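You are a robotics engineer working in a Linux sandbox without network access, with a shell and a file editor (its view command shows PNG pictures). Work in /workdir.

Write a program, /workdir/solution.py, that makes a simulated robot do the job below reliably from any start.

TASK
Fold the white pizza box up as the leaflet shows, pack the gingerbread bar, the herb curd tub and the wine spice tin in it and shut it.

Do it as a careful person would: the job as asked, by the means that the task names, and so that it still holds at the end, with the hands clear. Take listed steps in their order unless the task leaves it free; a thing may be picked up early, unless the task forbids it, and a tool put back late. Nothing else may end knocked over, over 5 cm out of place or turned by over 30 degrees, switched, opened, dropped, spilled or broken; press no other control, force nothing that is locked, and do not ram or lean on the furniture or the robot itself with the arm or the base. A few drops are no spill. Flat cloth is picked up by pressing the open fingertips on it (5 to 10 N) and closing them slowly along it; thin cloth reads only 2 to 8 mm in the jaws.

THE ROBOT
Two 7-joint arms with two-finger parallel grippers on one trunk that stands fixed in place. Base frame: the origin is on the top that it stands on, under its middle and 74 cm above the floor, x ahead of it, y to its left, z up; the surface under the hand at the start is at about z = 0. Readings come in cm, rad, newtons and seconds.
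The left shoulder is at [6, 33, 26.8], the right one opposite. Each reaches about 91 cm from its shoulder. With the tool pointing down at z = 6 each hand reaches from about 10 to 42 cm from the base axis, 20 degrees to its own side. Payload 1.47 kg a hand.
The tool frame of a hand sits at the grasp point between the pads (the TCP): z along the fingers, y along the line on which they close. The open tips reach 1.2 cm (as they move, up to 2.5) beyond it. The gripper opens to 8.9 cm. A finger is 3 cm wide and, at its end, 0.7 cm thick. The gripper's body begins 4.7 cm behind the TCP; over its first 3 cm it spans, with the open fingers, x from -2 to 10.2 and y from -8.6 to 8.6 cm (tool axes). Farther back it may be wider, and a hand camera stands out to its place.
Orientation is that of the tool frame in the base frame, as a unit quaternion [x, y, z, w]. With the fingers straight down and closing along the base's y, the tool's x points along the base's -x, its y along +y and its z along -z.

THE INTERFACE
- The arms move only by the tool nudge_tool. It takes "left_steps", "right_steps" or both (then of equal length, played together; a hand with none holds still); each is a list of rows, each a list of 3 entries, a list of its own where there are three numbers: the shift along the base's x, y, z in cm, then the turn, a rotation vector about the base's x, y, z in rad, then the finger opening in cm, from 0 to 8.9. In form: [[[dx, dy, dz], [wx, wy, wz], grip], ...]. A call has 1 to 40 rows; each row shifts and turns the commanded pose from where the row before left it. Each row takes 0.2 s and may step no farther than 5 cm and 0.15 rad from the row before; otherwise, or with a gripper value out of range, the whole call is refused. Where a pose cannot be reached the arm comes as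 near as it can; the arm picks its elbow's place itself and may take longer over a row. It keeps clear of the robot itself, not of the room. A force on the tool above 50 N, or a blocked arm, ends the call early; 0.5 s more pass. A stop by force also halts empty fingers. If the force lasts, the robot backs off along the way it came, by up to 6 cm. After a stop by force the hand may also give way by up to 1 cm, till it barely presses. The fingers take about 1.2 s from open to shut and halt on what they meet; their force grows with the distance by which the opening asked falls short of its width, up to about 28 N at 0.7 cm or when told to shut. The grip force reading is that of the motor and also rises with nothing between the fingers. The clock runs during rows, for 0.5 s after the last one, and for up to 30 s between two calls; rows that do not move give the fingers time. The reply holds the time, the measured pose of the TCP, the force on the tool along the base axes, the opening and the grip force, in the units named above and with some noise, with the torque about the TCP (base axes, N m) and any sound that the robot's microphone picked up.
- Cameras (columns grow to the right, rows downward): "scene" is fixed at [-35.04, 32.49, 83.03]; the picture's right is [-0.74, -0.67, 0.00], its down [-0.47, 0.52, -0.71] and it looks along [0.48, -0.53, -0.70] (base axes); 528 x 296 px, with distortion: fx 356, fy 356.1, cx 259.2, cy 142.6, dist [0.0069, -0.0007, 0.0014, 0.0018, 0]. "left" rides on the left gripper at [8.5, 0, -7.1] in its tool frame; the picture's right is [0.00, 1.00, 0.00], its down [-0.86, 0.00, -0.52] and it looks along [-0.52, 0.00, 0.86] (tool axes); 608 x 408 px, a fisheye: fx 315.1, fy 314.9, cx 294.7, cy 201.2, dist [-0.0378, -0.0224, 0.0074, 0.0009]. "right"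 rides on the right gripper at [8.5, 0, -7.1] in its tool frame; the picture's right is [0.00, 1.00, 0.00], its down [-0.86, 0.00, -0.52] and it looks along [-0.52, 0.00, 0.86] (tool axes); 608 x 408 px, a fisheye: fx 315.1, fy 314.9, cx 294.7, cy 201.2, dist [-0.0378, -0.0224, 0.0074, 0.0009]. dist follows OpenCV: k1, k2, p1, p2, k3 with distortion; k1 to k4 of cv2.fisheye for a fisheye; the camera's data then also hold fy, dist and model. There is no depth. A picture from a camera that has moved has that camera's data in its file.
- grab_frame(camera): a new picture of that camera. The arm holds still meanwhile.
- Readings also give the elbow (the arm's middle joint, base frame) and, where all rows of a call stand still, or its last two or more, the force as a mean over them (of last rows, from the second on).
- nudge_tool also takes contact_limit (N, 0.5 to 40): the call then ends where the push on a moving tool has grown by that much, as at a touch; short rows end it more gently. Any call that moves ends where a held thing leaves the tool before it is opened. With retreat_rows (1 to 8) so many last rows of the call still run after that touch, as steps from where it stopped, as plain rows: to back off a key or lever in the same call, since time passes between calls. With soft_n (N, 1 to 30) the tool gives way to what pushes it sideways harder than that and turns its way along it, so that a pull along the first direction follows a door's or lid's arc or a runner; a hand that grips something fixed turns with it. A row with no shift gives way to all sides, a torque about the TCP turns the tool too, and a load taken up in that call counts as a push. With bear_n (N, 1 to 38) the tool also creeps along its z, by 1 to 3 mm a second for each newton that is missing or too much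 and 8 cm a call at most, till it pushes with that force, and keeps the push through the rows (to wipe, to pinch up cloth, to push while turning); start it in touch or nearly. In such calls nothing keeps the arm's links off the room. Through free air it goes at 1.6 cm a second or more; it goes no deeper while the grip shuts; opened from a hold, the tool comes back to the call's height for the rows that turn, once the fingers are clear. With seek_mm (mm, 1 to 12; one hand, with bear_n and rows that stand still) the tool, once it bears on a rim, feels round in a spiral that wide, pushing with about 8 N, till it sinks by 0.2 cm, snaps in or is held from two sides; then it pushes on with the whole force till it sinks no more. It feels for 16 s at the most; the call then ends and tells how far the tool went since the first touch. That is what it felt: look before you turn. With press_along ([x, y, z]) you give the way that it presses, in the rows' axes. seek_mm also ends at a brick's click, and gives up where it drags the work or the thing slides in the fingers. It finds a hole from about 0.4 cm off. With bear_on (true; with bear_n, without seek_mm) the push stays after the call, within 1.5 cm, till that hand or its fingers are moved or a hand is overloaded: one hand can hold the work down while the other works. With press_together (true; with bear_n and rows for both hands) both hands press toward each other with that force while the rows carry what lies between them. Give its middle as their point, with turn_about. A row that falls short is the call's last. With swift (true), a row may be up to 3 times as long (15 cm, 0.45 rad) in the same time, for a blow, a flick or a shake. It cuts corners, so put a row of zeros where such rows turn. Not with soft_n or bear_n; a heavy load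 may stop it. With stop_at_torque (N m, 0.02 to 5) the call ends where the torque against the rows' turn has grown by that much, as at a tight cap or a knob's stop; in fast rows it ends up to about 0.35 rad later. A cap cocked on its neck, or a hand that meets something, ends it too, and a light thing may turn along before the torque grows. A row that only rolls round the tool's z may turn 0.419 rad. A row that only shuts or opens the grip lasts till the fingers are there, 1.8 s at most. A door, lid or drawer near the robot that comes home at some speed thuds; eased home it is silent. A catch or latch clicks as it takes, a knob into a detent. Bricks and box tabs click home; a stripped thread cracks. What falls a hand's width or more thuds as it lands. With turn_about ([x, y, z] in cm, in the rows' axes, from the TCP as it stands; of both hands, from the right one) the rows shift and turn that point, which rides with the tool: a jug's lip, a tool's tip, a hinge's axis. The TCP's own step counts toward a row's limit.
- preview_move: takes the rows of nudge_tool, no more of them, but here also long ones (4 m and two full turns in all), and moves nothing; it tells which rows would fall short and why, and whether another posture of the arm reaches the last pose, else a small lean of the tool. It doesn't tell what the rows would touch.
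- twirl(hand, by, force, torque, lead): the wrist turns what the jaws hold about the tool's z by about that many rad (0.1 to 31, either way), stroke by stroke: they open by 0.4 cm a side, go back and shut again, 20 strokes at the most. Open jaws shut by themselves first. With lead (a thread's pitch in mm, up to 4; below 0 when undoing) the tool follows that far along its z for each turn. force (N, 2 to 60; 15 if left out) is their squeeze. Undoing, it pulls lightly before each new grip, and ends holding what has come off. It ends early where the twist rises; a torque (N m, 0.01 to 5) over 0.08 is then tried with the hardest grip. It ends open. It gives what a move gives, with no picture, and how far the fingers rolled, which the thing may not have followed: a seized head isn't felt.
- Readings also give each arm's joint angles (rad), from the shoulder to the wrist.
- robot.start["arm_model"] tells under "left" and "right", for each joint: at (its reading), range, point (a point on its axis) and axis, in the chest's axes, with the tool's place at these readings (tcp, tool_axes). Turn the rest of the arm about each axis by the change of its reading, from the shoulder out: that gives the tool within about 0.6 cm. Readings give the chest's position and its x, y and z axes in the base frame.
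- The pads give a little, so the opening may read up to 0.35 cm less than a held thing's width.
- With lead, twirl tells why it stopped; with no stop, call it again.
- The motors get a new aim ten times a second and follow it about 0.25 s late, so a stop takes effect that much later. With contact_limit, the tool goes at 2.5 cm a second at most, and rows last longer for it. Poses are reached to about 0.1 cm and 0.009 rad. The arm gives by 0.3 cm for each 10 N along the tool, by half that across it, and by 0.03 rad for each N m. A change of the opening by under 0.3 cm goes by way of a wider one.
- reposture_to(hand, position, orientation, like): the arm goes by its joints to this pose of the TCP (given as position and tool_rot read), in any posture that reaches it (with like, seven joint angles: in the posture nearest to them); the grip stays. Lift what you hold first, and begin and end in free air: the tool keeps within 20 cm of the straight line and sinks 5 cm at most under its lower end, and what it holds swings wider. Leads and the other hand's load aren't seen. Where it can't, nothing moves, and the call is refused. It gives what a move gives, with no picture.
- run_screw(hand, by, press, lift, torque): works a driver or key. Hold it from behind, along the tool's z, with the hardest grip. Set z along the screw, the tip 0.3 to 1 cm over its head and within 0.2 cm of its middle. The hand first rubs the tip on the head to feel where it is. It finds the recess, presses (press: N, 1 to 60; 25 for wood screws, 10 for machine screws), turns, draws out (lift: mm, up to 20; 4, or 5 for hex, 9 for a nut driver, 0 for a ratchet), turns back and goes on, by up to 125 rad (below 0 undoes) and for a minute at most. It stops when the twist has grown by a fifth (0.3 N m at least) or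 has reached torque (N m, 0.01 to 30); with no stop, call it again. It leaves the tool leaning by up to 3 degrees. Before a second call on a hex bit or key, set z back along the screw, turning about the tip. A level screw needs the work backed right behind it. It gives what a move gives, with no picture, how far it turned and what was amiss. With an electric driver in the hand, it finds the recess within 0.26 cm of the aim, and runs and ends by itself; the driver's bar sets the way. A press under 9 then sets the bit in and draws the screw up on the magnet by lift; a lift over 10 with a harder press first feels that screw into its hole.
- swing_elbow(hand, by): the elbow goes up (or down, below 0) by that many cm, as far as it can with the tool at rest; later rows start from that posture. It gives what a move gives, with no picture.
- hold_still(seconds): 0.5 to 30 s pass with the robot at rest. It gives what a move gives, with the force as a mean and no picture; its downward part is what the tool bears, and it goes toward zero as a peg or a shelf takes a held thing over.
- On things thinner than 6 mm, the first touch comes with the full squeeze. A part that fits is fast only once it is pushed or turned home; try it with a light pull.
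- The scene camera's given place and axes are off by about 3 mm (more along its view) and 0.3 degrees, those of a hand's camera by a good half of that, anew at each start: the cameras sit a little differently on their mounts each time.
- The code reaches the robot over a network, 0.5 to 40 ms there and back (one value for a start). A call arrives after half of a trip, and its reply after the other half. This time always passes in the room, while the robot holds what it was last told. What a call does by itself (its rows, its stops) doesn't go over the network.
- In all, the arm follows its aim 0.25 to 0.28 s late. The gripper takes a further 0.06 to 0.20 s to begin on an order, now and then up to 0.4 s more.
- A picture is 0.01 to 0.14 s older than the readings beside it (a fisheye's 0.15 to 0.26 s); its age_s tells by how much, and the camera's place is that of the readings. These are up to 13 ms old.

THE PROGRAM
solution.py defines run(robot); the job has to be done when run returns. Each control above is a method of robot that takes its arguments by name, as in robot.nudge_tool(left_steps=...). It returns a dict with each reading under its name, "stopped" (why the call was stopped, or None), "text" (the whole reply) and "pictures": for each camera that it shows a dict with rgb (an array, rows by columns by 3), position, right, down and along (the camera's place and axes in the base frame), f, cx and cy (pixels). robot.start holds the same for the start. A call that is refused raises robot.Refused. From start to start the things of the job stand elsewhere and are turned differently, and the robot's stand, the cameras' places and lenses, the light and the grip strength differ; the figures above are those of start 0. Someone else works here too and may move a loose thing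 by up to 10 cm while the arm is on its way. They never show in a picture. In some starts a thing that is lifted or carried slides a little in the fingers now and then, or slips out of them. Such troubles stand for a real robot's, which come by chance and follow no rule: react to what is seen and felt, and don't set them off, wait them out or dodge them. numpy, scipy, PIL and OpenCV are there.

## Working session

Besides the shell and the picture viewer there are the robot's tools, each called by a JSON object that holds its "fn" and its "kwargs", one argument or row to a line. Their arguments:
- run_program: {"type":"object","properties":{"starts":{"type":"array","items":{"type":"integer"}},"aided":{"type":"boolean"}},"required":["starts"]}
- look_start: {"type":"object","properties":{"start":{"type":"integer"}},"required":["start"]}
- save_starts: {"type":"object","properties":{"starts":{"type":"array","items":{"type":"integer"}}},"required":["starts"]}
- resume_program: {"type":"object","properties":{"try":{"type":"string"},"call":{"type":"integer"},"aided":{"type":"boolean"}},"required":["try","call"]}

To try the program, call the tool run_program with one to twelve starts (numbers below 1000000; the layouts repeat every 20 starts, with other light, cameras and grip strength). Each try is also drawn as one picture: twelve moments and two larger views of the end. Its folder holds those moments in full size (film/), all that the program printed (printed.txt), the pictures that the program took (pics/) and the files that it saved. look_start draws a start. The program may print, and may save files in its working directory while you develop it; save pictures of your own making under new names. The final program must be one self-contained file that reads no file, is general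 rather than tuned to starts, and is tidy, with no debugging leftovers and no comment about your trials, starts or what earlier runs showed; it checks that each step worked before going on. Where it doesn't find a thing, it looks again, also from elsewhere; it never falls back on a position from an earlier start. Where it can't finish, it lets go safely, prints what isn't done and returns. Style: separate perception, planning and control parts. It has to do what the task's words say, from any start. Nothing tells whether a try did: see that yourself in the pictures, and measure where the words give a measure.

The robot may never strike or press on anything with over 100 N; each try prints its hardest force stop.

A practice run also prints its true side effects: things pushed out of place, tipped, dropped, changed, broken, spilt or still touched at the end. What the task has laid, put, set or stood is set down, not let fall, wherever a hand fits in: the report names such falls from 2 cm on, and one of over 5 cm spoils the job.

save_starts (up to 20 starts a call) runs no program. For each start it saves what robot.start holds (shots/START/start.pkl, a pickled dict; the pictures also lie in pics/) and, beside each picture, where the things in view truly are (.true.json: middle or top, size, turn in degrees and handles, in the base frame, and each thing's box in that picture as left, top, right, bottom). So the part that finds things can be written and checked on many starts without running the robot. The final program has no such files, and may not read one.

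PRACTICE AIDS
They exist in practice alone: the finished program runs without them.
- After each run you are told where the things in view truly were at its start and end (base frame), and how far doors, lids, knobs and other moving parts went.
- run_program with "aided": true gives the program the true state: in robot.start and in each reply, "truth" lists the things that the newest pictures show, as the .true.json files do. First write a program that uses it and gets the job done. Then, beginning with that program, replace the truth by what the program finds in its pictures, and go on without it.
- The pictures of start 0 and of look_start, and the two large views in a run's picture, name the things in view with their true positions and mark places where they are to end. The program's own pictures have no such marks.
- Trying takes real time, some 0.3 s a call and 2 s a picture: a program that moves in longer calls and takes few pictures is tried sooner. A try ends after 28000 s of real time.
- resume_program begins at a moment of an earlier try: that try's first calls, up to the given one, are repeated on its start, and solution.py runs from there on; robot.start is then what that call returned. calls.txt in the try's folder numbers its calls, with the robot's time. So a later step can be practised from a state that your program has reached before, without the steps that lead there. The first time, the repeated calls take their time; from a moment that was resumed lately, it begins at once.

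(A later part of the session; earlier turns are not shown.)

```bash
cd /workdir; cat src/70_job.py; cat dev/debug.py
```

```text
# ======================================================================================
# The job
# ======================================================================================

class Lookout:
    """Takes pictures and keeps the world up to date with them."""

    SEARCH_SPOTS = ((24, 0), (26, 28), (26, -28), (12, 12), (12, -40), (40, 0), (40, 40), (40, -45))

    def __init__(self, hands, pilot, world):
        self.hands, self.pilot, self.world = hands, pilot, world

    def views(self, pictures):
        parts = [self.pilot.balls(hand) for hand in HANDS] + [self.world.room.stand_balls()]
        centres, radii = (np.concatenate(part) for part in zip(*parts))
        return [View(picture, (centres, radii + 0.4)) for picture in pictures]

    def snap(self, cameras):
        self.hands.rest()
        return self.views([self.hands.picture(camera) for camera in cameras])

    def view_from_above(self, target):
        self.pilot.overlook(target)
        return self.snap([*HANDS, "scene"])

    def survey(self):
        """Finds the table, the leaflet, the flat blank and the goods."""
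        world, room = self.world, self.world.room
        room.table = find_table(self.views(self.hands.robot.start["pictures"].values()))
        self.pilot.raise_hands()
        views = []
        for offset in (0 * X, 6 * X + 10 * Y, 6 * X - 10 * Y):
            views += self.view_from_above(Pilot.AHEAD + offset)
            room.leaflet = find_leaflet(views, room)
            if room.leaflet is not None:
                break
        else:
            raise Trouble("the leaflet is not to be seen")
        self.spot_goods(views)
        flat = Box(np.zeros(3), dict.fromkeys(PANELS, 0.0))
        world.box = find_box(views, room, flat, world.clutter())
        self.inspect()
        self.search()

    def inspect(self, outcomes=({},), doubts=()):
        """Measures the box from above; it may have any of the folds in outcomes."""
        world, room = self.world, self.world.room
        guesses = [world.box.folded(outcome) for outcome in outcomes]
        for offset in (0 * X, 6 * X + 6 * Y, -6 * Y):
            views = self.view_from_above(guesses[0].middle + offset)
            self.spot_goods(views)
            close, clutter = views[:2], world.clutter()
            box = refit_box(close, room, guesses, dict(doubts), clutter)
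            if not fits(close, room, box.solids(), clutter):
                moved = [find_box(views, room, guess, clutter) for guess in guesses]
                box = refit_box(close, room, moved, dict(doubts), clutter)
            if fits(close, room, box.solids(), clutter):
                world.box = box
                return
        raise Trouble("the box does not look as it should")

    def confirm_box(self):
        """Makes sure, with the hands over it, that the box has stayed where it was."""
        world = self.world
        seen = refit_box(self.snap([*HANDS, "scene"]), world.room, [world.box], {}, world.clutter())
        offset = seen.place - world.box.place
        if length(offset[:2]) > 1.0 or abs(wrap(offset[2])) > 3:
            raise Trouble("the box has been moved")

    def confirm_good(self, hand, good):
        """Measures a good from the hand over it, and makes sure that it has stayed where it was."""
        last = self.world.loose.pop(good)
        place = find_good(self.snap([hand]), good, last[:2] - 3, last[:2] + 3)
        if place is None or length((place - last)[:2]) > 2 or abs(wrap(2 * (place - last)[2])) > 30:
            raise Trouble(f"the {good.name} has been moved")
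        self.world.loose[good] = np.r_[place[:2], last[2] + wrap(2 * (place - last)[2]) / 2]

    def spot_goods(self, views):
        for good in self.world.unpacked():
            last = self.world.loose.get(good)
            corners = self.world.room.table if last is None else (last[:2] - 12, last[:2] + 12)
            place = find_good(views, good, *corners)
            if place is not None:
                self.world.loose[good] = place

    def search(self):
        """Looks all over the table for the goods whose places are not known."""
        spots = iter(self.SEARCH_SPOTS)
        while missing := [good for good in self.world.unpacked() if good not in self.world.loose]:
            if (spot := next(spots, None)) is None:
                raise Trouble(f"the {missing[0].name} is not to be found")
            self.spot_goods(self.view_from_above(vec(*spot, 0)))


class Job:
    """Does the leaflet's tasks in their order, and packs the goods before the lid is shut."""

    TRIES = 6

    def __init__(self, robot):
        self.hands = Hands(robot)
        arms = {hand: self.hands.arm(hand) for hand in HANDS}
        self.world = World(Room([arm.shoulder for arm in arms.values()]))
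        clearance = Clearance(self.world, arms)
        self.stager, self.router = Stager(clearance), Router(clearance)
        self.pilot, self.work = Pilot(self.hands, self.router), Work(self.hands, self.world)
        self.lookout = Lookout(self.hands, self.pilot, self.world)
        self.tasks = FOLDING + CLOSING

    def undone(self):
        return ([task.name for task in self.tasks if task in FOLDING]
                + [f"packing the {good.name}" for good in self.world.unpacked()]
                + [task.name for task in self.tasks if task in CLOSING])

    def run(self):
        while self.tasks:
            if self.tasks[0] in CLOSING and self.world.unpacked():
                self.pack(self.world.unpacked()[0])
            else:
                self.achieve(self.tasks[0])
                self.tasks.pop(0)

    def achieve(self, task):
        for _ in range(self.TRIES):
            step = task.next_step(self.world.box)
            later = foreseen(self.world.box.folded(step.outcomes[0]), self.tasks)
            felt_right = self.attempt(step, later)
            if felt_right and task.done(self.world.box):
                return
        raise Trouble(f"{task.name} does not succeed")

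    def attempt(self, step, later):
        """Does a step and looks at the result; tells whether it felt right."""
        outcomes, doubts, felt_right = [{}], {}, False
        with self.recovering(step):
            cast = self.stage(step, later).cast
            self.hover(cast)
            outcomes, doubts = step.outcomes, step.doubts
            felt_right = getattr(self.work, step.action)(*cast)
        self.look(outcomes, doubts)
        return felt_right

    @contextmanager
    def recovering(self, step):
        try:
            yield
        except Trouble as trouble:
            print(f"Could not {step.name}, as {trouble}.")
            self.stager.failed(step)
            self.pilot.let_go()

    def look(self, *expected):
        self.lookout.inspect(*expected)
        self.lookout.search()

    def stage(self, step, later, *toll):
        """Clears the goods away and slides the box until a step can be done, and gives its plan."""
        slides = 0
        for _ in range(8):
            plan = self.stager.plan(step, later, slides == 0, *toll)
            if plan.cost > CLASH and slides in (1, 2):
                plan = self.stager.plan(step, later, True, *toll)
            if plan.cost > 2 * CLASH:
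                break
            if plan.in_the_way:
                self.transfer(plan.in_the_way[0], partial(self.router.parking, needed=plan.balls))
            elif plan.slide:
                self.hover(plan.slide.cast, plan.slide.places[::2])
                self.work.slide(plan.slide)
                slides += 1
            else:
                return plan
            self.look()
        raise Trouble("there is no room for it")

    def hover(self, cast, places=None):
        """Takes the hands to their motions; a hand that has none keeps clear at all the places."""
        box = self.world.box
        goals = {hand: motion.keys[0].carried(box.frame) for hand, motion in cast}
        if len(cast) == 2:
            self.pilot.go_both(goals)
        else:
            (hand, motion), = cast
            frames = on_table([box.place] if places is None else places)
            self.pilot.make_way_for(hand, [key.carried(frame) for frame in frames for key in motion.keys])
            self.pilot.go(hand, goals[hand])
        self.lookout.confirm_box()

    def pack(self, good):
        world, router, step = self.world, self.router, berth_step(good)
        for _ in range(self.TRIES):
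            with self.recovering(step):
                self.stage(step, foreseen(world.box, self.tasks), lambda: max(min(router.picks(good)).cost - 4, 0))
                self.transfer(good, router.packing)
            self.look()
            place = world.box.from_base(world.loose[good])
            if lies_well(good, place, [each for each in world.unpacked() if each is not good]):
                del world.loose[good]
                world.packed[good] = place
                return
        raise Trouble(f"the {good.name} does not get into the box")

    def transfer(self, good, plan_carry):
        """Carries a good as planned from its picks, after a close look at it."""
        pilot = self.pilot
        carry = plan_carry(good, self.router.picks(good))
        if carry.cost > 2 * CLASH:
            raise Trouble(f"there is no room to carry the {good.name}")
        hand = carry.pick.hand
        pilot.make_way_for(hand, [carry.hover, *carry.path[::2], carry.release.shifted(7 * Z)])
        pilot.go(hand, carry.hover)
        self.lookout.confirm_good(hand, good)
        self.lookout.confirm_box()
        carry = plan_carry(good, [carry.pick])
        pilot.go(hand, carry.hover)
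        del self.world.loose[good]
        self.work.take(good, carry)
        self.work.bring(good, carry)


def run(robot):
    job = Job(robot)
    try:
        job.lookout.survey()
        job.run()
    except (Trouble, robot.Refused) as trouble:
        print(f"Stopped, as {trouble}. Not done: {', '.join(job.undone())}.")
        job.pilot.let_go()


# ---------------------------------------------------------------- DEBUG TAIL
import pickle as _pk, time as _time, builtins as _bi, traceback as _tb, base64 as _b64
np.set_printoptions(precision=1,suppress=True,linewidth=220)
_log=open('log.txt','w'); _all=open('all.txt','w'); _states={}
def log(*a):
    _bi.print('#%d'%SPY.n,*a,file=_log,flush=True); _bi.print('>>>',*a,file=_all,flush=True)
def print(*a): _bi.print(*a); log('!!',*a)
def _ab(n): return ''.join(w[0] for w in n.split()).upper()+('d' if n=='lid' else '')
class Spy:
    def __init__(s,robot):
        s.r=robot; s.n=N0; s.T={}; s.fresh=[]; s.start=dict(robot.start); s.Refused=robot.Refused; s.job=None; s.grabs=0; s.still=set(); s.note(robot.start)
    def note(s,r):
        if 'truth' in r:
            s.fresh=[]
            for t in r['truth']:
                n=t['name'].replace('white pizza box ','').replace('white pizza box','box').replace('lid wing','wing').replace('lid flap','flap')
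                s.T[n]=t; s.fresh.append(n)
    def angles(s): return ' '.join('%s=%.0f'%(_ab(n),s.T[n]['now']) for n in PANELS if n in s.fresh and abs(s.T[n].get('now',0))>.9)
    def place(s,n='box'): return vec(*s.T[n]['centre'][:2],s.T[n]['yaw'])
    def __getattr__(s,name):
        def call(**k):
            try: r=getattr(s.r,name)(**k)
            except s.Refused as e:
                s.n+=COUNT_REFUSED; log('REFUSED',name,str(e)[:160]); raise
            s.n+=1; o=''
            if name=='grab_frame': s.grabs+=1; r['pictures'][k['camera']]['grab']=s.grabs
            elif name!='hold_still': s.still=set()
            s.note(r); s.still|=set(s.fresh)
            if name!='grab_frame':
                box=s.job.world.box; F=box.frame if box is not None else np.eye(4)
                for h in HANDS:
                    if h+'_steps' in k or k.get('hand')==h or length(np.array(r[h+'_ft_force']))>3:
                        P=np.linalg.inv(F)@pose(Rotation.from_quat(r[h+'_tool_rot']).as_matrix(),r[h+'_position']); w=r[h+'_width']
                        o+=' %s(%.2f %.2f %.2f) w%.2f F(%.0f %.0f %.0f)'%(h[0].upper(),*(P[:3,3]+P[:3,2]*finger_length(w)),w,*(np.array(r[h+'_ft_force'])@F[:3,:3]))
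                        if name=='reposture_to': o+=' q'+str(np.array(r[h+'_joint angles']))
                extra=[l for l in r['text'].split('\n') if not re.match(r'(left|right|time_s|chest)[_ :]',l)]
                if 'box' in s.T and box is not None:
                    d=s.place()-box.place; o+=' d(%.1f %.1f %.0f)'%(*(d@F[:3,:3])[:2],wrap(d[2]))
                _bi.print('#%d %.0f %s%s'%(s.n,r['time_s'],name[:3],o),s.angles() if name=='nudge_tool' else '',' '.join(extra)[:150],file=_all,flush=True)
                if r['stopped'] and 'contact_limit' not in k: log('STOP',str(r['stopped'])[:110])
            return r
        return call
def _wrap(cls,name):
    def deco(f):
        old=getattr(cls,name); setattr(cls,name,lambda self,*a,**k:f(old,self,*a,**k))
    return deco
def _snapshot(job):
    w=job.world
    _states[SPY.n]=dict(box=tuple(w.box),loose={g.name:p for g,p in w.loose.items()},packed={g.name:p for g,p in w.packed.items()},table=w.room.table,leaflet=w.room.leaflet,
        left=len(job.tasks),start={k:SPY.start[k] for k in('arm_model','chest position')})
    _pk.dump(_states,open('states.pkl','wb'))
class _Enough(BaseException): pass
@_wrap(Job,'attempt')
def _(old,self,step,later):
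    _snapshot(self)
    if UNTIL and UNTIL in step.name: raise _Enough
    log('==',step.name,'t%.0f'%self.hands.reading['time_s']); r=old(self,step,later)
    if not r: log('NOT felt right')
    return r
@_wrap(Job,'pack')
def _(old,self,good):
    _snapshot(self)
    if UNTIL=='pack': raise _Enough
    log('== pack',good.name); old(self,good); log('  at',self.world.packed[good])
@_wrap(Stager,'plan')
def _(old,self,step,later,may,*a):
    p=old(self,step,later,may,*a)
    d=lambda cast:' '.join(h[0].upper()+':'+type(m).__name__ for h,m in cast)
    if p.slide: log('  slide',d(p.slide.cast),'to',p.slide.places[-1],'c%.1f+%.1f'%(p.slide.cost,p.cost-p.slide.cost),[g.name for g in p.in_the_way] or '')
    elif p.cost>4 or p.in_the_way or VERBOSE: log('  cast',d(p.cast),'c%.1f'%p.cost,[g.name for g in p.in_the_way] or '')
    return p
@_wrap(Router,'carry')
def _(old,self,good,picks,*a):
    c=old(self,good,picks,*a)
    if len(picks)==1:
        log('  carry',good.name,c.pick.hand,c.pick.turn,c.pick.pitch,'c%.1f'%c.cost,self.world.loose[good],'to',c.release.pose[:2,3],('err %s'%(self.world.loose[good]-SPY.place(good.name))) if good.name in SPY.fresh else '')
    return c
@_wrap(Pilot,'_follow')
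def _(old,self,hand,routes):
    if routes[0].cost>8: log('  route',hand,'c%.1f'%routes[0].cost)
    return old(self,hand,routes)
_data=[]
@_wrap(Lookout,'views')
def _(old,self,pictures):
    pictures=list(pictures); SPY.shot=dict(cams=[{k:v for k,v in p.items() if k!='rgb'} for p in pictures],joints={h:(self.hands.joints(h),self.hands.width(h)) for h in HANDS})
    return old(self,pictures)
def _dump(kind,w,was,**k):
    if 'box' in SPY.T:
        _data.append(dict(kind=kind,n=SPY.n,**SPY.shot,box=tuple(was),loose={g.name:p for g,p in w.loose.items()},packed={g.name:p for g,p in w.packed.items()},table=w.room.table,leaflet=w.room.leaflet,
            truth=(SPY.place(),{n:SPY.T[n]['now'] for n in PANELS if n in SPY.T and 'now' in SPY.T[n]}),fresh=set(SPY.still),**k))
        _pk.dump(_data,open('data.pkl','wb'))
@_wrap(Lookout,'inspect')
def _(old,self,outcomes=({},),doubts=(),*a):
    was=self.world.box
    try: old(self,outcomes,doubts,*a)
    except Trouble as t:
        if not CHEAT or 'look as' not in str(t): _dump('failed',self.world,was,outcomes=outcomes,doubts=doubts); raise
        log('  NO FIT'); self.world.box=Box(SPY.place(),was.folded(outcomes[0]).angles)
    _dump('inspect',self.world,was,outcomes=outcomes,doubts=doubts)
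    b=self.world.box; o='  saw %s'%b.place
    if length((b.place-was.place)[:2])>.7 or abs(b.place[2]-was.place[2])>1.5: o+=' moved %s'%(b.place-was.place)
    d=0*Z
    if 'box' in SPY.T:
        d=b.place-SPY.place(); d[2]=wrap(d[2])
        if length(d[:2])>.35 or abs(d[2])>1: o+=' err %s'%d
    for n in PANELS:
        t=SPY.T.get(n,{}).get('now')
        if n in doubts or (t is not None and n in SPY.still and abs(t-b.angles[n])>10): o+=' %s=%.0f'%(_ab(n),b.angles[n])+('' if t is None else '(%.0f%s)'%(t,'' if n in SPY.still else '?'))
    log(o)
    if CHEAT: self.world.box=Box(b.place-d*(length(d[:2])>.6 or abs(d[2])>2),{**b.angles,**{n:SPY.T[n]['now'] for n in PANELS if all(m in SPY.still for g in ([n],)+tuple(g for g in(FRONT,LID_CHAIN) if n in g) for m in g) and 'now' in SPY.T[n]}})
@_wrap(Lookout,'confirm_box')
def _(old,self):
    global refit_box
    real=refit_box
    def spy(*a):
        b=real(*a); _dump('confirm',self.world,self.world.box); d=b.place-self.world.box.place
        if length(d[:2])>.5 or abs(d[2])>1.5: log('  confirm',d)
        return Box(SPY.place(),b.angles) if CHEAT else b
    refit_box=spy
    try: old(self)
    finally: refit_box=real
_JobInit=Job.__init__
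def _init(self,robot):
    _JobInit(self,robot); SPY.job=self
Job.__init__=_init
if RESUME:
    _S=_pk.loads(_b64.b64decode(RESUME))
    def _survey(self):
        w=self.world; G={g.name:g for g in GOODS}
        w.box=Box(*_S['box']); w.loose={G[n]:p for n,p in _S['loose'].items()}; w.packed={G[n]:p for n,p in _S['packed'].items()}
        w.room.table=_S['table']; w.room.leaflet=_S['leaflet']; SPY.job.tasks=SPY.job.tasks[-_S['left']:]
    Lookout.survey=_survey
_run=run
def run(robot):
    global SPY
    SPY=Spy(robot); t0=_time.time()
    if RESUME: SPY.start.update(_S['start'])
    try: _run(SPY)
    except _Enough: log('enough')
    except Exception: log(_tb.format_exc()); raise
    log('END cpu %.0f real %.0f'%(_time.process_time(),_time.time()-t0),SPY.angles())
```

```bash
cd /workdir; cat src/00_geometry.py src/20_world_model.py
```

```text
"""Fold a pizza box from its flat blank, pack three goods in it and shut it.

The parts of this file: geometry, models, perception, motions, planning, control and the job.
Lengths are in cm, forces in N and angles in degrees, but for joint angles, which are in rad.
Poses are 4 x 4 matrices. The box frame lies under the middle of the base panel, with Y toward
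the lid and Z up.
"""
import itertools
import re
from collections import namedtuple
from contextlib import contextmanager, suppress
from functools import partial

import cv2
import numpy as np
from scipy.ndimage import maximum_filter1d
from scipy.spatial.transform import Rotation

# ======================================================================================
# Geometry
# ======================================================================================

X, Y, Z = np.eye(3)
SIGNS = (-1, 1)
HANDS = ("left", "right")


class Trouble(Exception):
    """A step did not go as it should."""


def other(hand):
    return "right" if hand == "left" else "left"


def vec(*numbers):
    return np.array(numbers, float)


def grid(*axes):
    return np.array(list(itertools.product(*axes)), float)


def length(v):
    return np.linalg.norm(v, axis=-1)


def unit(v):
    return v / np.maximum(length(v), 1e-9)[..., None]


def sin(angle):
    return np.sin(np.radians(angle))


def cos(angle):
    return np.cos(np.radians(angle))


def wrap(angle):
    return (angle + 180) % 360 - 180


def heading(angle):
    """The level direction at this angle from X."""
    return vec(cos(angle), sin(angle), 0)


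def spin(axis, angle):
    """Rotation matrices about a unit axis, for one angle or an array of them."""
    cross = np.array([[0, -axis[2], axis[1]], [axis[2], 0, -axis[0]], [-axis[1], axis[0], 0]])
    angle = np.asarray(angle, float)[..., None, None]
    return np.eye(3) + sin(angle) * cross + (1 - cos(angle)) * (cross @ cross)


def pose(rotation, position):
    matrix = np.zeros(np.shape(rotation)[:-2] + (4, 4))
    matrix[..., :3, :3], matrix[..., :3, 3], matrix[..., 3, 3] = rotation, position, 1
    return matrix


def shift(offset):
    return pose(np.eye(3), offset)


def turn_about(point, axis, angle):
    rotation = spin(axis, angle)
    return pose(rotation, point - rotation @ point)


def on_table(place):
    """Poses for places given as x, y and yaw."""
    place = np.asarray(place, float)
    return pose(spin(Z, place[..., 2]), place * (1, 1, 0))


def apply(frame, points):
    """Carries points (n x 3) by one pose or by an array of poses."""
    return points @ np.swapaxes(frame[..., :3, :3], -1, -2) + frame[..., None, :3, 3]


def difference(start, end):
    """The shift and the rotation vector (rad) that lead from one pose to another."""
    turn = Rotation.from_matrix(end[:3, :3] @ start[:3, :3].T).as_rotvec()
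    return end[:3, 3] - start[:3, 3], turn


def between(start, end, count):
    """So many evenly spaced poses that follow the first one and end at the second."""
    offset, turn = difference(start, end)
    share = np.arange(1, count + 1)[:, None] / count
    return pose(Rotation.from_rotvec(share * turn).as_matrix() @ start[:3, :3],
                start[:3, 3] + share * offset)


def stages(start, end, count):
    """So many evenly spaced tuples of numbers that follow the first and end at the second."""
    return list(np.linspace(start, end, count + 1)[1:])


def pointing(fingers, camera):
    """The tool's rotation with its fingers along one direction and its camera toward another."""
    z = unit(fingers)
    x = unit(camera - z * (camera @ z))
    return np.column_stack([x, np.cross(z, x), z])


def down(camera, lean=0 * Z):
    """The tool pointing down, its body leaning along the vector lean by as many degrees."""
    return spin(unit(np.cross(Z, lean)), length(lean)) @ pointing(-Z, camera)


# ======================================================================================
# Models: the box, the goods and the room
# ======================================================================================

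CARD = 0.3
WALL = 4.85
LID = 16.25
SIDE_X = 8.1
EAR_Y = 8.35
END_Y = 8.65
WING_X = 7.75

FRONT = ("front wall", "wall top", "inner wall")
LID_CHAIN = ("back wall", "lid", "flap")

Panel = namedtuple("Panel", "parent hinge outward outlines")


def side_of(sx):
    return "left side" if sx < 0 else "right side"


def ear_of(sx, sy):
    return f"{'left' if sx < 0 else 'right'} {'front' if sy < 0 else 'back'} ear"


def wing_of(sx):
    return "left wing" if sx < 0 else "right wing"


def blank():
    """The panels of the flat blank, parents first, each made of convex outlines."""
    def strip(y0, half0, y1, half1):
        return [(-half0, y0), (half0, y0), (half1, y1), (-half1, y1)]

    def mirrored(outline, sx, sy=1):
        return [(sx * x, sy * y) for x, y in outline]

    side = [(SIDE_X, -EAR_Y), (12.95, -EAR_Y), (12.95, EAR_Y), (SIDE_X, EAR_Y)]
    ears = {sy: [(8.4, EAR_Y), (12.8, EAR_Y), (12.8, end - 2), (11.8, end), (8.4, end)]
            for sy, end in ((-1, 14.4), (1, 13.8))}
    tab = [(2.6, -18.8), (6.2, -18.8), (5.9, -19.1), (2.9, -19.1)]
    wing = [(WING_X, 13.9), (9.6, 15), (10.9, 16.7), (11.7, 18.8), (11.7, 27.7), (WING_X, 29.05)]
    panels = {
        "base": Panel(None, 0 * Y, Y, [strip(-END_Y, 8.15, END_Y, 8.15)]),
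        "front wall": Panel("base", -END_Y * Y, -Y, [strip(-END_Y, 8.3, -13.5, 8.3)]),
        "wall top": Panel("front wall", -13.5 * Y, -Y, [strip(-13.5, 8.3, -14.2, 7.8)]),
        "inner wall": Panel("wall top", -14.2 * Y, -Y,
                            [strip(-14.2, 7.8, -18.8, 7.5), tab, mirrored(tab, -1)]),
        "back wall": Panel("base", END_Y * Y, Y, [strip(END_Y, 8.2, 13.5, 8.2)]),
        "lid": Panel("back wall", 13.5 * Y, Y, [strip(13.5, WING_X, 29.75, WING_X)]),
        "flap": Panel("lid", 29.75 * Y, Y, [strip(29.75, 7.25, 33.8, 6.05)])}
    for sx in SIGNS:
        panels[side_of(sx)] = Panel("base", sx * SIDE_X * X, sx * X, [mirrored(side, sx)])
        panels[wing_of(sx)] = Panel("lid", sx * WING_X * X, sx * X, [mirrored(wing, sx)])
        for sy in SIGNS:
            panels[ear_of(sx, sy)] = Panel(side_of(sx), sy * EAR_Y * Y, sy * Y, [mirrored(ears[sy], sx, sy)])
    return panels


PANELS = blank()
SLABS = [(name, np.array([(x, y, z) for x, y in outline for z in (0, CARD)]))
         for name, panel in PANELS.items() for outline in panel.outlines]


def edge_pieces(panel):
    """Both ends of pieces of about 1 cm along the edges of a panel, but for its own hinge."""
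    ring, pieces = np.array([(x, y, CARD / 2) for x, y in panel.outlines[0]]), []
    for a, b in zip(ring, np.roll(ring, -1, 0)):
        if panel.parent is None or np.abs((np.array([a, b]) - panel.hinge) @ panel.outward).max() > 0.1:
            marks = np.linspace(a, b, round(length(b - a)) + 1)
            pieces += zip(marks, marks[1:])
    return np.swapaxes(pieces, 0, 1)


EDGES = {name: edge_pieces(panel) for name, panel in PANELS.items()}
BOUNDS = np.array([(np.min(panel.outlines[0], 0), np.max(panel.outlines[0], 0)) for panel in PANELS.values()])
FOLD_AXES = {name: np.cross(panel.outward, Z) for name, panel in PANELS.items()}


class Box(namedtuple("Box", "place angles")):
    """Where the box is (x, y, yaw), and how far each panel is folded against its parent."""

    @property
    def frame(self):
        return on_table(self.place)

    @property
    def middle(self):
        return apply(self.frame, self.outline()).mean(0) * (1, 1, 0)

    @property
    def stance(self):
        return tuple(self.angles[name] for name in LID_CHAIN)

    @property
    def ajar(self):
        return 180 - sum(self.stance[:2])

    def to_base(self, place):
        return self.place + spin(Z, self.place[2]) @ place

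    def from_base(self, place):
        return (place - self.place) @ spin(Z, self.place[2])

    def height_of(self, name):
        """How high the underside of a panel reaches."""
        corners = np.concatenate([corners[::2] for each, corners in SLABS if each == name])
        return apply(self.panel_frames()[name], corners)[:, 2].max()

    def folded(self, angles):
        return Box(self.place, {**self.angles, **angles})

    def panel_frames(self):
        """For each panel, the pose that takes it from the flat blank into the box frame."""
        frames = {None: np.eye(4)}
        for name, panel in PANELS.items():
            frames[name] = frames[panel.parent]
            if self.angles[name]:
                frames[name] = frames[name] @ turn_about(panel.hinge + CARD / 2 * Z,
                                                         FOLD_AXES[name], self.angles[name])
        return frames

    def solids(self):
        """The corners of each convex piece of card, in the base frame."""
        frame, frames = self.frame, self.panel_frames()
        return [apply(frame @ frames[name], corners) for name, corners in SLABS]

    def outline(self):
        """Points along the edges of all panels, in the box frame."""
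        frames, points = self.panel_frames(), []
        for name, corners in SLABS:
            ring = apply(frames[name], corners[::2])
            for a, b in zip(ring, np.roll(ring, -1, 0)):
                points += stages(a, b, int(length(b - a) / 4) + 1)
        return np.unique(np.round(points, 1), axis=0)

    def edges_from(self, eye):
        """The ends of the pieces of all edges in the base frame, and whether an eye sees each."""
        frames = self.frame @ np.array([frame for name, frame in self.panel_frames().items() if name])
        ends = np.concatenate([apply(frame, EDGES[name]) for name, frame in zip(PANELS, frames)], 1)
        local = apply(np.linalg.inv(frames), np.vstack([eye, ends.mean(0)])) - CARD / 2 * Z
        eyes, points = local[:, :1], local[:, 1:]
        share = points[..., 2:] / (points - eyes + 1e-9)[..., 2:]
        crossing = (points + share * (eyes - points))[..., :2]
        hidden = (share > 0.008) & (share < 1) & (crossing > BOUNDS[:, :1] + 0.1) & (crossing < BOUNDS[:, 1:] - 0.1)
        return ends, ~hidden.all(-1).any(0)

    def gap(self, points, ignored=()):
        """The distance of points in the box frame from the nearest panel that is off the table."""
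        frames, gaps = self.panel_frames(), [np.full(points.shape[:-1], 99.0)]
        for name, corners in SLABS:
            if name not in ignored and apply(frames[name], corners)[:, 2].max() > 1:
                local = apply(np.linalg.inv(frames[name]), points)
                gaps.append(length(local - np.clip(local, corners.min(0), corners.max(0))))
        return np.min(gaps, 0)


Good = namedtuple("Good", "name length width height grasp_height berth")

BAR = Good("gingerbread bar", 10.0, 4.5, 2.0, 0.5, (0, 4.7, 0))
TUB = Good("herb curd tub", 5.5, 5.5, 2.5, 0.8, (3.3, -2.3, 0))
TIN = Good("wine spice tin", 5.3, 5.3, 2.2, 0.7, (-3.3, -2.3, 0))
GOODS = (BAR, TUB, TIN)


def good_balls(good, place):
    """Centres and radii of balls that cover a good at a place."""
    ends = np.linspace(-1, 1, 3)[:, None] * (good.length - good.width) / 2
    return apply(on_table(place), ends * X + good.height / 2 * Z), np.full(3, good.width / 2 + 0.2)


def good_rim(good):
    """Points round the underside of a good, in its own frame."""
    if good is BAR:
        return grid(np.linspace(-0.5, 0.5, 5) * good.length, (-good.width / 2, good.width / 2), [0])
    return np.array([heading(angle) for angle in range(0, 360, 45)]) * good.width / 2


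def cylinder_gap(points, centre, radius, top):
    out = np.hypot(points[..., 0] - centre[0], points[..., 1] - centre[1]) - radius
    return np.hypot(np.maximum(out, 0), np.maximum(points[..., 2] - top, 0)) + np.minimum(
        np.maximum(out, points[..., 2] - top), 0)


class Room:
    """The table with the walls behind it and to its right, the leaflet and the robot's stand."""

    LEAFLET_HALF_WIDTH = 21.0
    LEAFLET_PROFILE = ((3.85, 26.5), (-9.65, 0), (9.65, 0))

    def __init__(self, shoulders):
        self.shoulders = shoulders
        self.table = None
        self.leaflet = None

    def on_top(self, points, margin=0.0):
        low, high = self.table
        return ((points[..., :2] > low + margin) & (points[..., :2] < high - margin)).all(-1)

    @classmethod
    def leaflet_sheets(cls, place):
        """The corners of the leaflet's printed face and of the foot that it stands on."""
        edges = [[(s * cls.LEAFLET_HALF_WIDTH, y, z) for s in SIGNS] for y, z in cls.LEAFLET_PROFILE]
        return [apply(on_table(place), np.array(a + b)) for a, b in zip(edges, edges[1:])]

    def leaflet_gap(self, points):
        """The distance from the leaflet; until that is found, from wherever it may stand."""
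        (ridge, top), (front, _), (rear, _) = self.LEAFLET_PROFILE
        above = points[..., 2] - top
        if self.leaflet is None:
            return np.maximum(above, self.table[1][0] / 3 - points[..., 0])
        local = apply(np.linalg.inv(on_table(self.leaflet)), points)
        face = (local - front * Y) @ unit(vec(0, -top, ridge - front))
        across = np.maximum(np.maximum(face, above), local[..., 1] - rear)
        beside = np.abs(local[..., 0]) - self.LEAFLET_HALF_WIDTH
        return np.where((across > 0) & (beside > 0), np.hypot(across, beside),
                        np.maximum(across, beside))

    def wall_gap(self, points):
        low, high = self.table
        return np.minimum(high[0] - points[..., 0], points[..., 1] - low[1])

    @staticmethod
    def mast_gap(points):
        bracket = length(points - np.clip(points, (-13, -2.3, 7), (5.6, 2.3, 11.5)))
        return np.minimum(bracket, np.minimum(cylinder_gap(points, (0, 0), 4.8, 7),
                                              cylinder_gap(points, (0, 0), 2.2, 150)))

    def pedestal_gap(self, points):
        return np.minimum(*(cylinder_gap(points, shoulder, 6.5, shoulder[2] + 5)
                            for shoulder in self.shoulders))

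    def stand_balls(self):
        """Centres and radii of balls that cover the mast and the pedestals of the arms."""
        balls = [(0, 0, z, 5.8) for z in (1, 5)] + [(x, 0, 9.5, 3.6) for x in range(-12, 4, 3)]
        balls += [(0, 0, z, 2.8) for z in range(12, 90, 3)]
        balls += [(x, y, z, 7.4) for x, y, _ in self.shoulders for z in range(0, 32, 5)]
        return np.array(balls)[:, :3], np.array(balls)[:, 3]


class World:
    """All that is known of the things.

    The places of loose goods are in the base frame, and those of packed goods in the box frame.
    """

    def __init__(self, room):
        self.room = room
        self.box = None
        self.loose = {}
        self.packed = {}

    def goods(self, but=None):
        return [(good, place) for good, place in self.loose.items() if good is not but]

    @contextmanager
    def supposing(self, place):
        box, self.box = self.box, Box(place, self.box.angles)
        try:
            yield
        finally:
            self.box = box

    def unpacked(self):
        return [good for good in GOODS if good not in self.packed]

    def clutter(self):
        """The solids that hide the table or the box in pictures, or could be taken for the box."""
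        solids = self.room.leaflet_sheets(self.room.leaflet)
        packed = [(good, self.box.to_base(place)) for good, place in self.packed.items()]
        for good, place in self.goods() + packed:
            rim = 1.1 * good_rim(good)
            solids.append(apply(on_table(place), np.vstack([rim, rim + (good.height + CARD) * Z])))
        return solids
```

```bash
cd /workdir; cat src/60_control.py
```

```text
# ======================================================================================
# Control
# ======================================================================================

GIVE = 0.07  # cm that an arm yields sideways for each newton


class Slipped(Trouble):
    """What a hand carried has left its fingers."""


class Hands:
    """Sends paths to the robot and keeps its latest readings and commanded poses."""

    ROWS_PER_CALL = 40

    def __init__(self, robot):
        self.robot = robot
        self.reading = robot.start
        self.aim = {hand: Way(self.pose(hand), self.width(hand)) for hand in HANDS}
        self.carrying = None
        self.clicks = 0

    def pose(self, hand):
        rotation = Rotation.from_quat(self.reading[hand + "_tool_rot"]).as_matrix()
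        return pose(rotation, self.reading[hand + "_position"])

    def joints(self, hand):
        return np.array(self.reading[hand + "_joint angles"])

    def force(self, hand):
        return np.array(self.reading[hand + "_ft_force"])

    def width(self, hand):
        return float(np.clip(self.reading[hand + "_width"], 0, 8.9))

    def arm(self, hand):
        return Arm(self.robot.start["arm_model"][hand], np.array(self.robot.start["chest position"]))

    def rest(self):
        """Waits until no picture can be older than the last move."""
        self.reading = self.robot.hold_still(seconds=0.5)

    def picture(self, camera):
        return self.robot.grab_frame(camera=camera)["pictures"][camera]

    def move(self, paths, step=3.0, settle=0, **options):
        """Leads one hand or both through lists of ways, in rows of at most step cm."""
        rows = self._rows(paths, step, settle)
        for _ in range(4):
            rows = self._play(rows, options)
            if not rows:
                return
        raise Trouble("a move was stopped again and again")

    def touch(self, hand, way, force):
        """Goes toward a way until the hand meets something, and tells whether it did."""
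        self._send(self._rows({hand: [way]}, 0.25, 0)[:self.ROWS_PER_CALL], contact_limit=force)
        return bool(self.reading["stopped"])

    def reposture(self, hand, joints, goal):
        """Takes a hand to a pose by its joints, and tells whether the robot could."""
        try:
            self.reading = self.robot.reposture_to(
                hand=hand, position=goal[:3, 3].tolist(), like=joints.tolist(),
                orientation=Rotation.from_matrix(goal[:3, :3]).as_quat().tolist())
        except self.robot.Refused:
            return False
        self._resync(HANDS if self.reading["stopped"] else [hand])
        if self.reading["stopped"]:
            raise Trouble(self.reading["stopped"])
        return True

    def _rows(self, paths, step, settle):
        """Cuts paths into rows, each a way for each hand, with the hands in step."""
        now, rows = {hand: self.aim[hand] for hand in paths}, []
        for index in range(max(map(len, paths.values()))):
            goal = {hand: path[min(index, len(path) - 1)] for hand, path in paths.items()}
            gaps = [difference(now[hand].pose, goal[hand].pose) for hand in paths]
            count = int(max(max(length(d) / step, length(turn) / 0.12) for d, turn in gaps)) + 1
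            poses = {hand: between(now[hand].pose, goal[hand].pose, count) for hand in paths}
            rows += [{hand: Way(poses[hand][k], goal[hand].grip) for hand in paths}
                     for k in range(count)]
            now = goal
        return rows + [now] * settle

    def _play(self, rows, options):
        """Plays rows, and returns those that are left after a harmless stop."""
        for first in range(0, len(rows), self.ROWS_PER_CALL):
            aims = dict(self.aim)
            self._send(rows[first:first + self.ROWS_PER_CALL], **options)
            stop = self.reading["stopped"]
            if not stop:
                continue
            if "held thing left" not in stop:
                raise Trouble(stop)
            if self.carrying and f"{self.carrying} hand" in stop:
                raise Slipped("the load slipped out of the fingers")
            done = re.search(r"row (\d+)", self.reading["text"])
            rest = [{**aims, **row} for row in rows[first + (int(done[1]) - 1 if done else 0):]]
            return self._rows({hand: [way] for hand, way in rest[0].items()}, 0.5, 0) + rest[1:]
        return []

    def _send(self, rows, **options):
        steps = {}
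        for hand in rows[0]:
            ways = [self.aim[hand]] + [row[hand] for row in rows]
            steps[hand + "_steps"] = [
                [part.tolist() for part in difference(a.pose, b.pose)] + [float(b.grip)]
                for a, b in zip(ways, ways[1:])]
        self.reading = self.robot.nudge_tool(**steps, **options)
        self.aim.update(rows[-1])
        self.clicks += self.reading["text"].count("click")
        short = "out of reach" in self.reading["text"]
        if self.reading["stopped"]:
            self._resync(HANDS)
        elif short or "bear_n" in options:
            self._resync(rows[0])
        if short:
            raise Trouble("an arm could not reach its pose")

    def _resync(self, hands):
        for hand in hands:
            self.aim[hand] = Way(self.pose(hand), self.aim[hand].grip)


class Pilot:
    """Takes the hands through free air, one at a time."""

    HIGH = 30.0
    AHEAD = 24 * X

    def __init__(self, hands, router):
        self.hands, self.router, self.arms = hands, router, router.arms

    def balls(self, hand):
        return self.arms[hand].balls(self.hands.joints(hand), self.hands.width(hand))

    def posture(self, hand, way):
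        return self.arms[hand].balls(self.arms[hand].solve(way.pose)[0], way.grip)

    def routes(self, hand, goal, obstacles):
        return self.router.routes(hand, self.hands.joints(hand), self.hands.aim[hand], goal, obstacles)

    def go(self, hand, goal, polite=True):
        """Goes to a way; if polite, the other hand is first sent off where it hinders."""
        offset, turn = difference(self.hands.aim[hand].pose, goal.pose)
        if length(offset) > 2.5 or length(turn) > 0.2:
            routes = self.routes(hand, goal, [self.balls(other(hand))])
            met = ball_gap(self.posture(hand, goal), self.balls(other(hand))) < 2
            if polite and (met or routes[0].cost > 4):
                self.make_way(other(hand), self.routes(hand, goal, [])[0].balls)
                routes = self.routes(hand, goal, [self.balls(other(hand))])
            self._follow(hand, routes)
        self._straight(hand, goal)

    def go_both(self, goals):
        """Takes both hands to their goals, in the easier order."""
        def cost(first):
            second = other(first)
            met = penalty(ball_gap(self.posture(first, goals[first]), self.balls(second)), 2)
            return (min(met + self.routes(first, goals[first], [self.balls(second)])[0].cost, CLASH / 2)
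                    + self.routes(second, goals[second], [self.posture(first, goals[first])])[0].cost)

        first = min(HANDS, key=cost)
        self.go(first, goals[first])
        self.go(other(first), goals[other(first)], False)

    def make_way(self, hand, needed):
        """Takes a hand out of the balls that the other arm needs, and keeps its eye on the box."""
        if ball_gap(self.balls(hand), needed) < 3:
            box = self.router.world.box
            self.go(hand, self.viewpoint(hand, self.AHEAD if box is None else box.middle,
                                         [needed, self.balls(other(hand))]), False)

    def make_way_for(self, hand, ways):
        self.make_way(other(hand), merged(self.router.clearance.track(hand, ways)[1]))

    def viewpoint(self, hand, target, obstacles):
        return self.router.viewpoint(hand, self.hands.joints(hand), target, obstacles)

    def overlook(self, target):
        """Both hands go where they see a target from their own sides."""
        first = "left" if target[1] < 0 else "right"
        goals = {first: self.viewpoint(first, target, [])}
        goals[other(first)] = self.viewpoint(other(first), target, [self.posture(first, goals[first])])
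        self.go_both(goals)

    def raise_hands(self):
        aims = self.hands.aim
        self.hands.move({hand: [aims[hand].at_height(max(aims[hand].pose[2, 3], self.HIGH + 3)).opened(0)]
                         for hand in HANDS})

    def _follow(self, hand, routes):
        for route in routes:
            if route.cost > 2 * CLASH:
                break
            self._straight(hand, route.lift)
            poses = [self.arms[hand].links(joints)[1] for joints in route.postures[:-1]] + [route.drop.pose]
            if self.hands.reposture(hand, route.postures[0], poses[0]):
                if len(poses) == 1 or self.hands.reposture(hand, route.postures[1], poses[1]):
                    return
                break
        raise Trouble(f"there is no free way for the {hand} hand")

    def _straight(self, hand, goal):
        aim = self.hands.aim[hand]
        offset, turn = difference(aim.pose, goal.pose)
        if length(offset) > 0.2 or length(turn) > 0.02:
            self.hands.move({hand: [goal]})
        elif abs(aim.grip - goal.grip) > 0.1:
            self.hands.move({hand: [aim.opened(goal.grip)]})

    def let_go(self):
        """Frees both hands from whatever they touch, and draws them back along their fingers."""
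        for hand in HANDS:
            way = Way(self.hands.pose(hand), self.hands.aim[hand].grip)
            if way.pose[2, 3] > self.HIGH:
                continue
            with suppress(Trouble):
                if self.hands.width(hand) > way.grip + 0.15:
                    way = way.opened(min(self.hands.width(hand) + 2, 8.9))
                    self.hands.move({hand: [way]}, settle=4)
                self.hands.move({hand: [way.backed(7)]}, step=1)


class Work:
    """The actions on the box. Each begins and ends with the hands hovering at their motions.

    An action raises Trouble where it cannot go on, and tells whether the result felt right.
    """

    def __init__(self, hands, world):
        self.hands, self.world = hands, world

    def move(self, paths, step=3.0, settle=0, **options):
        frame = self.world.box.frame
        self.hands.move({hand: [way.carried(frame) for way in path] for hand, path in paths.items()},
                        step, settle, **options)

    def force(self, hand):
        return self.hands.force(hand) @ self.world.box.frame[:3, :3]

    def way(self, hand):
        return self.hands.aim[hand].carried(np.linalg.inv(self.world.box.frame))

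    def approach(self, hand, way):
        self.move({hand: [way]}, step=0.5, contact_limit=10)

    def withdraw(self, *roles):
        self.move({hand: [motion.keys[0].opened(self.hands.aim[hand].grip)] for hand, motion in roles}, step=1.5)

    def hold(self, hand, press, force, brace=0 * Z):
        """Presses the card down; braced, the fingers lean against a push that is to come."""
        self.approach(hand, press.contact.shifted(0.5 * Z))
        inward = apply(np.linalg.inv(self.world.box.frame), self.hands.arm(hand).shoulder[None])[0]
        deeper = 0.3 * unit((inward - press.contact.pose[:3, 3]) * (1, 1, 0)) - Z
        offset = force / 45 * deeper
        for _ in range(6):
            self.move({hand: [press.contact.shifted(offset)]}, step=0.15, settle=2)
            felt = self.force(hand)
            slack = (felt + 5 * brace) @ brace * (felt[2] > force / 2)
            if felt[2] > 0.87 * force and abs(slack) < 3:
                return
            offset = offset + np.clip((force - felt[2]) / 35, 0, 0.5) * deeper + 0.8 * GIVE * slack * brace
        if felt[2] < 0.7 * force:
            raise Trouble("the holding hand finds nothing to press on")

    def pinch(self, hand, way, thickest):
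        self.approach(hand, way.opened(self.hands.aim[hand].grip))
        self.move({hand: [way]})
        if not 0.12 < self.hands.width(hand) < thickest:
            raise Trouble("the fingers did not close on the card")

    def unpinch(self, hand, opening):
        self.move({hand: [self.way(hand).opened(opening)]})

    def slide(self, slide):
        """Takes the box through the slide's places."""
        frames = on_table(slide.places)
        hand, grip = slide.cast[0]
        if isinstance(grip, SideGrip):
            self.pinch(hand, grip.grasp, 0.6)
            self.hands.move({hand: [grip.grasp.carried(frame) for frame in frames]}, step=1.5)
            self.world.box = Box(slide.places[-1], self.world.box.angles)
            self.unpinch(hand, 3)
        else:
            self.move({hand: [press.contact.shifted(0.4 * Z)] for hand, press in slide.cast}, 0.5, contact_limit=10)
            self.move({hand: [press.contact.shifted(-0.2 * Z)] for hand, press in slide.cast}, 0.1, settle=2)
            self._drag(slide.cast, frames)
            self.world.box = Box(slide.places[-1], self.world.box.angles)
        self.hands.move({hand: [self.hands.aim[hand].shifted(7 * Z)] for hand, _ in slide.cast})

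    def _drag(self, cast, frames):
        for first in range(1, len(frames), 6):
            self.hands.move({hand: [press.contact.carried(frame).at_height(self.hands.aim[hand].pose[2, 3])
                                    for frame in frames[first:first + 6]] for hand, press in cast}, 0.7, bear_n=9)

    def peel(self, worker, helper):
        hand, peel = worker
        self.hold(*helper, 2.2 * peel.push, peel.outward)
        self.move({hand: peel.lift(*self._seat(hand, peel))})
        lifted = length(self.force(hand)) > 3
        self.move({hand: peel.leave() + peel.keys[-1:]})
        self.withdraw(helper)
        return lifted

    def _seat(self, hand, peel):
        """Feels for the pose in which the pad pushes on the edge, just off the table."""
        for lower in (0, 0.06, 0.12):
            self.approach(hand, peel.at(peel.start, 0.5, peel.grip))
            for up in np.arange(0.03, -0.6, -0.07):
                self.move({hand: [peel.at(peel.start, up, peel.grip)]}, step=0.15, settle=2)
                if self.force(hand)[2] > 1.5:
                    break
            out, up = peel.reach - 0.6 * GIVE * peel.push, up + self.force(hand)[2] / 35 - lower
            for _ in range(8):
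                self.move({hand: [peel.at(out, up, peel.grip)]}, step=0.3, settle=2)
                felt = self.force(hand)
                missing = peel.push - felt @ peel.outward
                if felt[2] > 2 and missing < peel.push - 3:
                    up += (felt[2] - 0.7) / 45
                elif abs(missing) > 2:
                    out -= min(GIVE * missing, 0.6)
                else:
                    return out, up
                if out < peel.reach - GIVE * (peel.push - missing) - 1.5:
                    break
            self.move({hand: [self.way(hand).shifted(0.6 * Z), peel.at(peel.start, 1, peel.grip)]}, step=1)
        raise Trouble("the finger does not find the edge of the card")

    def fold_side(self, worker, helper):
        hand, fold = worker
        self.hold(*helper, 31, fold.outward)
        self.approach(hand, fold.rise[0])
        self.move({hand: fold.rise}, step=0.6, settle=2)
        angle = 158
        while 2 < (felt := length(self.force(hand))) < 21 and angle < 200:
            angle += np.clip(0.6 * (23 - felt), 2, 7)
            self.move({hand: [fold.face(angle)]}, step=0.2, settle=2)
        self.move({hand: [fold.face(a) for a in (160, 140, 125, 110, 95, 80)] + fold.keys[-1:]}, step=1)
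        self.withdraw(helper)
        return felt > 2

    def fold_ear(self, worker, helper):
        hand, ear = worker
        self.hold(*helper, 15)
        self.approach(hand, ear.swing[0])
        self.move({hand: ear.swing}, step=1.5, settle=1)
        self.move({hand: ear.release + ear.keys[-1:]}, step=1.5)
        self.withdraw(helper)
        return True

    def roll_front(self, worker, helper):
        hand, roll = worker
        self.hold(*helper, 32, Y)
        self.approach(hand, roll.rise[0])
        self.move({hand: roll.rise + roll.roll}, step=0.6)
        clicks = self.hands.clicks
        for way in roll.shove:
            self.move({hand: [way]}, step=0.3, settle=2)
            if length(self.force(hand)) > 17:
                break
        self.move({hand: roll.leave + [roll.on_rim(0, 7)]}, step=1)
        self.move({hand: [roll.on_rim(0, 5.7), roll.on_rim(0, 4.8)]}, step=0.5, settle=2)
        self.move({hand: roll.keys[-1:]})
        self.withdraw(helper)
        return self.hands.clicks > clicks

    def lift_lid(self, worker, helper):
        (hand, grip), (holder, tray) = worker, helper
        self.pinch(holder, tray.grasp, 1.4)
        self.move({holder: [tilted(tray.grasp, tilt) for tilt in np.linspace(0, tray.TILT, 5)]}, settle=2)
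        self.pinch(hand, grip.grasp, 0.6)
        lowering = stages((tray.TILT, 0, *grip.capture), (0, -0.6, *grip.stances[0]), 8)
        self.move({holder: [tilted(tray.grasp, tilt) for tilt, *_ in lowering],
                   hand: [tilted(grip.at(stance, slack), tilt) for tilt, slack, *stance in lowering]})
        self.unpinch(holder, 3.5)
        self.move({holder: [tray.above, tray.above.opened(0), tray.press.contact.backed(7)]})
        self.hold(holder, tray.press, 25)
        self._bend(hand, grip, grip.stances, 5, -0.6)
        self.withdraw((holder, tray.press))
        return True

    def raise_lid(self, worker, helper):
        """A pull keeps the lid in line with the back wall, so that it is the wall that bends."""
        return self.bend_lid(worker, helper, 6)

    def bend_lid(self, worker, helper, pull=0):
        hand, grip = worker
        self.hold(*helper, 22 + pull)
        self.pinch(hand, grip.grasp, 0.6)
        self._bend(hand, grip, [grip.capture, *grip.stances], pull, 0.0)
        self.withdraw(helper)
        return True

    def _bend(self, hand, grip, stances, pull, slack):
        """Leads the pinched flap through stances, and keeps up a pull along the lid."""
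        for start, end in zip(stances, stances[1:]):
            slack += np.clip(GIVE * (pull + self.force(hand) @ slope(start[0] + start[1])), -0.8, 0.5)
            self.move({hand: [grip.at(stance, slack) for stance in stages(start, end, 6)]}, settle=2)
            if self.hands.width(hand) < 0.12:
                raise Trouble("the flap has slipped out of the fingers")
        self.unpinch(hand, 4)
        self.move({hand: grip.keys[-1:]})

    def fold_wing(self, worker, helper):
        hand, wing = worker
        self.hold(*helper, 15)
        self.pinch(hand, wing.grasp, 0.6)
        self.move({hand: wing.roll}, settle=2)
        held = self.hands.width(hand) > 0.12
        self.move({hand: wing.release})
        self.unpinch(hand, 2.5)
        self.move({hand: wing.keys[-1:]})
        self.withdraw(helper)
        return held

    def lower_lid(self, *pegs):
        self.move({hand: [peg.beside] for hand, peg in pegs}, step=0.5, contact_limit=10)
        self.move({hand: [peg.at(peg.start)] for hand, peg in pegs}, step=0.5, settle=2)
        stances = [pegs[0][1].start, *WingPeg.STANCES]
        for start, end in zip(stances, stances[1:]):
            self.move({hand: [peg.at(stance) for stance in stages(start, end, 5)] for hand, peg in pegs}, settle=2)
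            if blocked := max(self.force(hand)[2] for hand, _ in pegs) > 12:
                break
        self.move({hand: [peg.at(end, 9.8)] for hand, peg in pegs}, step=0.5, settle=2)
        self.move({hand: [peg.at(end, 9.8).shifted(7 * Z)] for hand, peg in pegs})
        return not blocked

    def tuck_flap(self, worker, helper):
        (hand, guide), (presser, lid) = worker, helper
        self.move({presser: [lid.at(lid.ajar, 1), lid.at(22)]}, step=0.4, settle=2)
        self.approach(hand, guide.at(22, 25, 0.6))
        self.move({hand: [guide.at(22, droop) for droop in range(35, 86, 10)]}, step=0.5, settle=2)
        for angles in ((20, 18, 16), (14, 12, 10)):
            self.move({presser: [lid.at(ajar) for ajar in angles],
                       hand: [guide.at(ajar, 88) for ajar in angles]}, settle=2)
            if blocked := self.force(presser)[2] > 15:
                break
        away = self.way(hand).shifted(-2.8 * Y)
        self.move({hand: [away, away.shifted(7 * Z - 2 * Y)]}, step=1)
        self.move({presser: lid.keys[-1:]}, step=1)
        return not blocked

    def press_lid(self, worker):
        hand, lid = worker
        for ajar in (8, 4, 0):
            self.move({hand: [lid.at(ajar, 0.1)]}, step=0.5, settle=2)
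            if blocked := self.force(hand)[2] > 12:
                break
        self.withdraw(worker)
        return not blocked

    def take(self, good, carry):
        """Grips a good that stands right under the open fingers."""
        hand = carry.pick.hand
        self.hands.move({hand: [carry.grasp.opened(self.hands.aim[hand].grip)]}, step=0.5, contact_limit=8)
        self.hands.move({hand: [carry.grasp.opened(0)]}, settle=2)
        if abs(self.hands.width(hand) - good.width) > 0.6:
            raise Trouble(f"the fingers did not close on the {good.name}")

    def bring(self, good, carry):
        """Carries the gripped good, sets it down by touch and lets go of it."""
        hand = self.hands.carrying = carry.pick.hand
        try:
            self.hands.move({hand: carry.path}, step=2)
            if self.hands.width(hand) < good.width - 0.8:
                raise Slipped(f"the {good.name} is no longer in the fingers")
            self.hands.touch(hand, carry.release.shifted(-0.3 * Z).opened(0), 3)
        finally:
            self.hands.carrying = None
        way = self.hands.aim[hand].opened(good.width + 0.8)
        self.hands.move({hand: [way]}, settle=2)
        self.hands.move({hand: [way.shifted(7 * Z)]}, step=1.5)
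```

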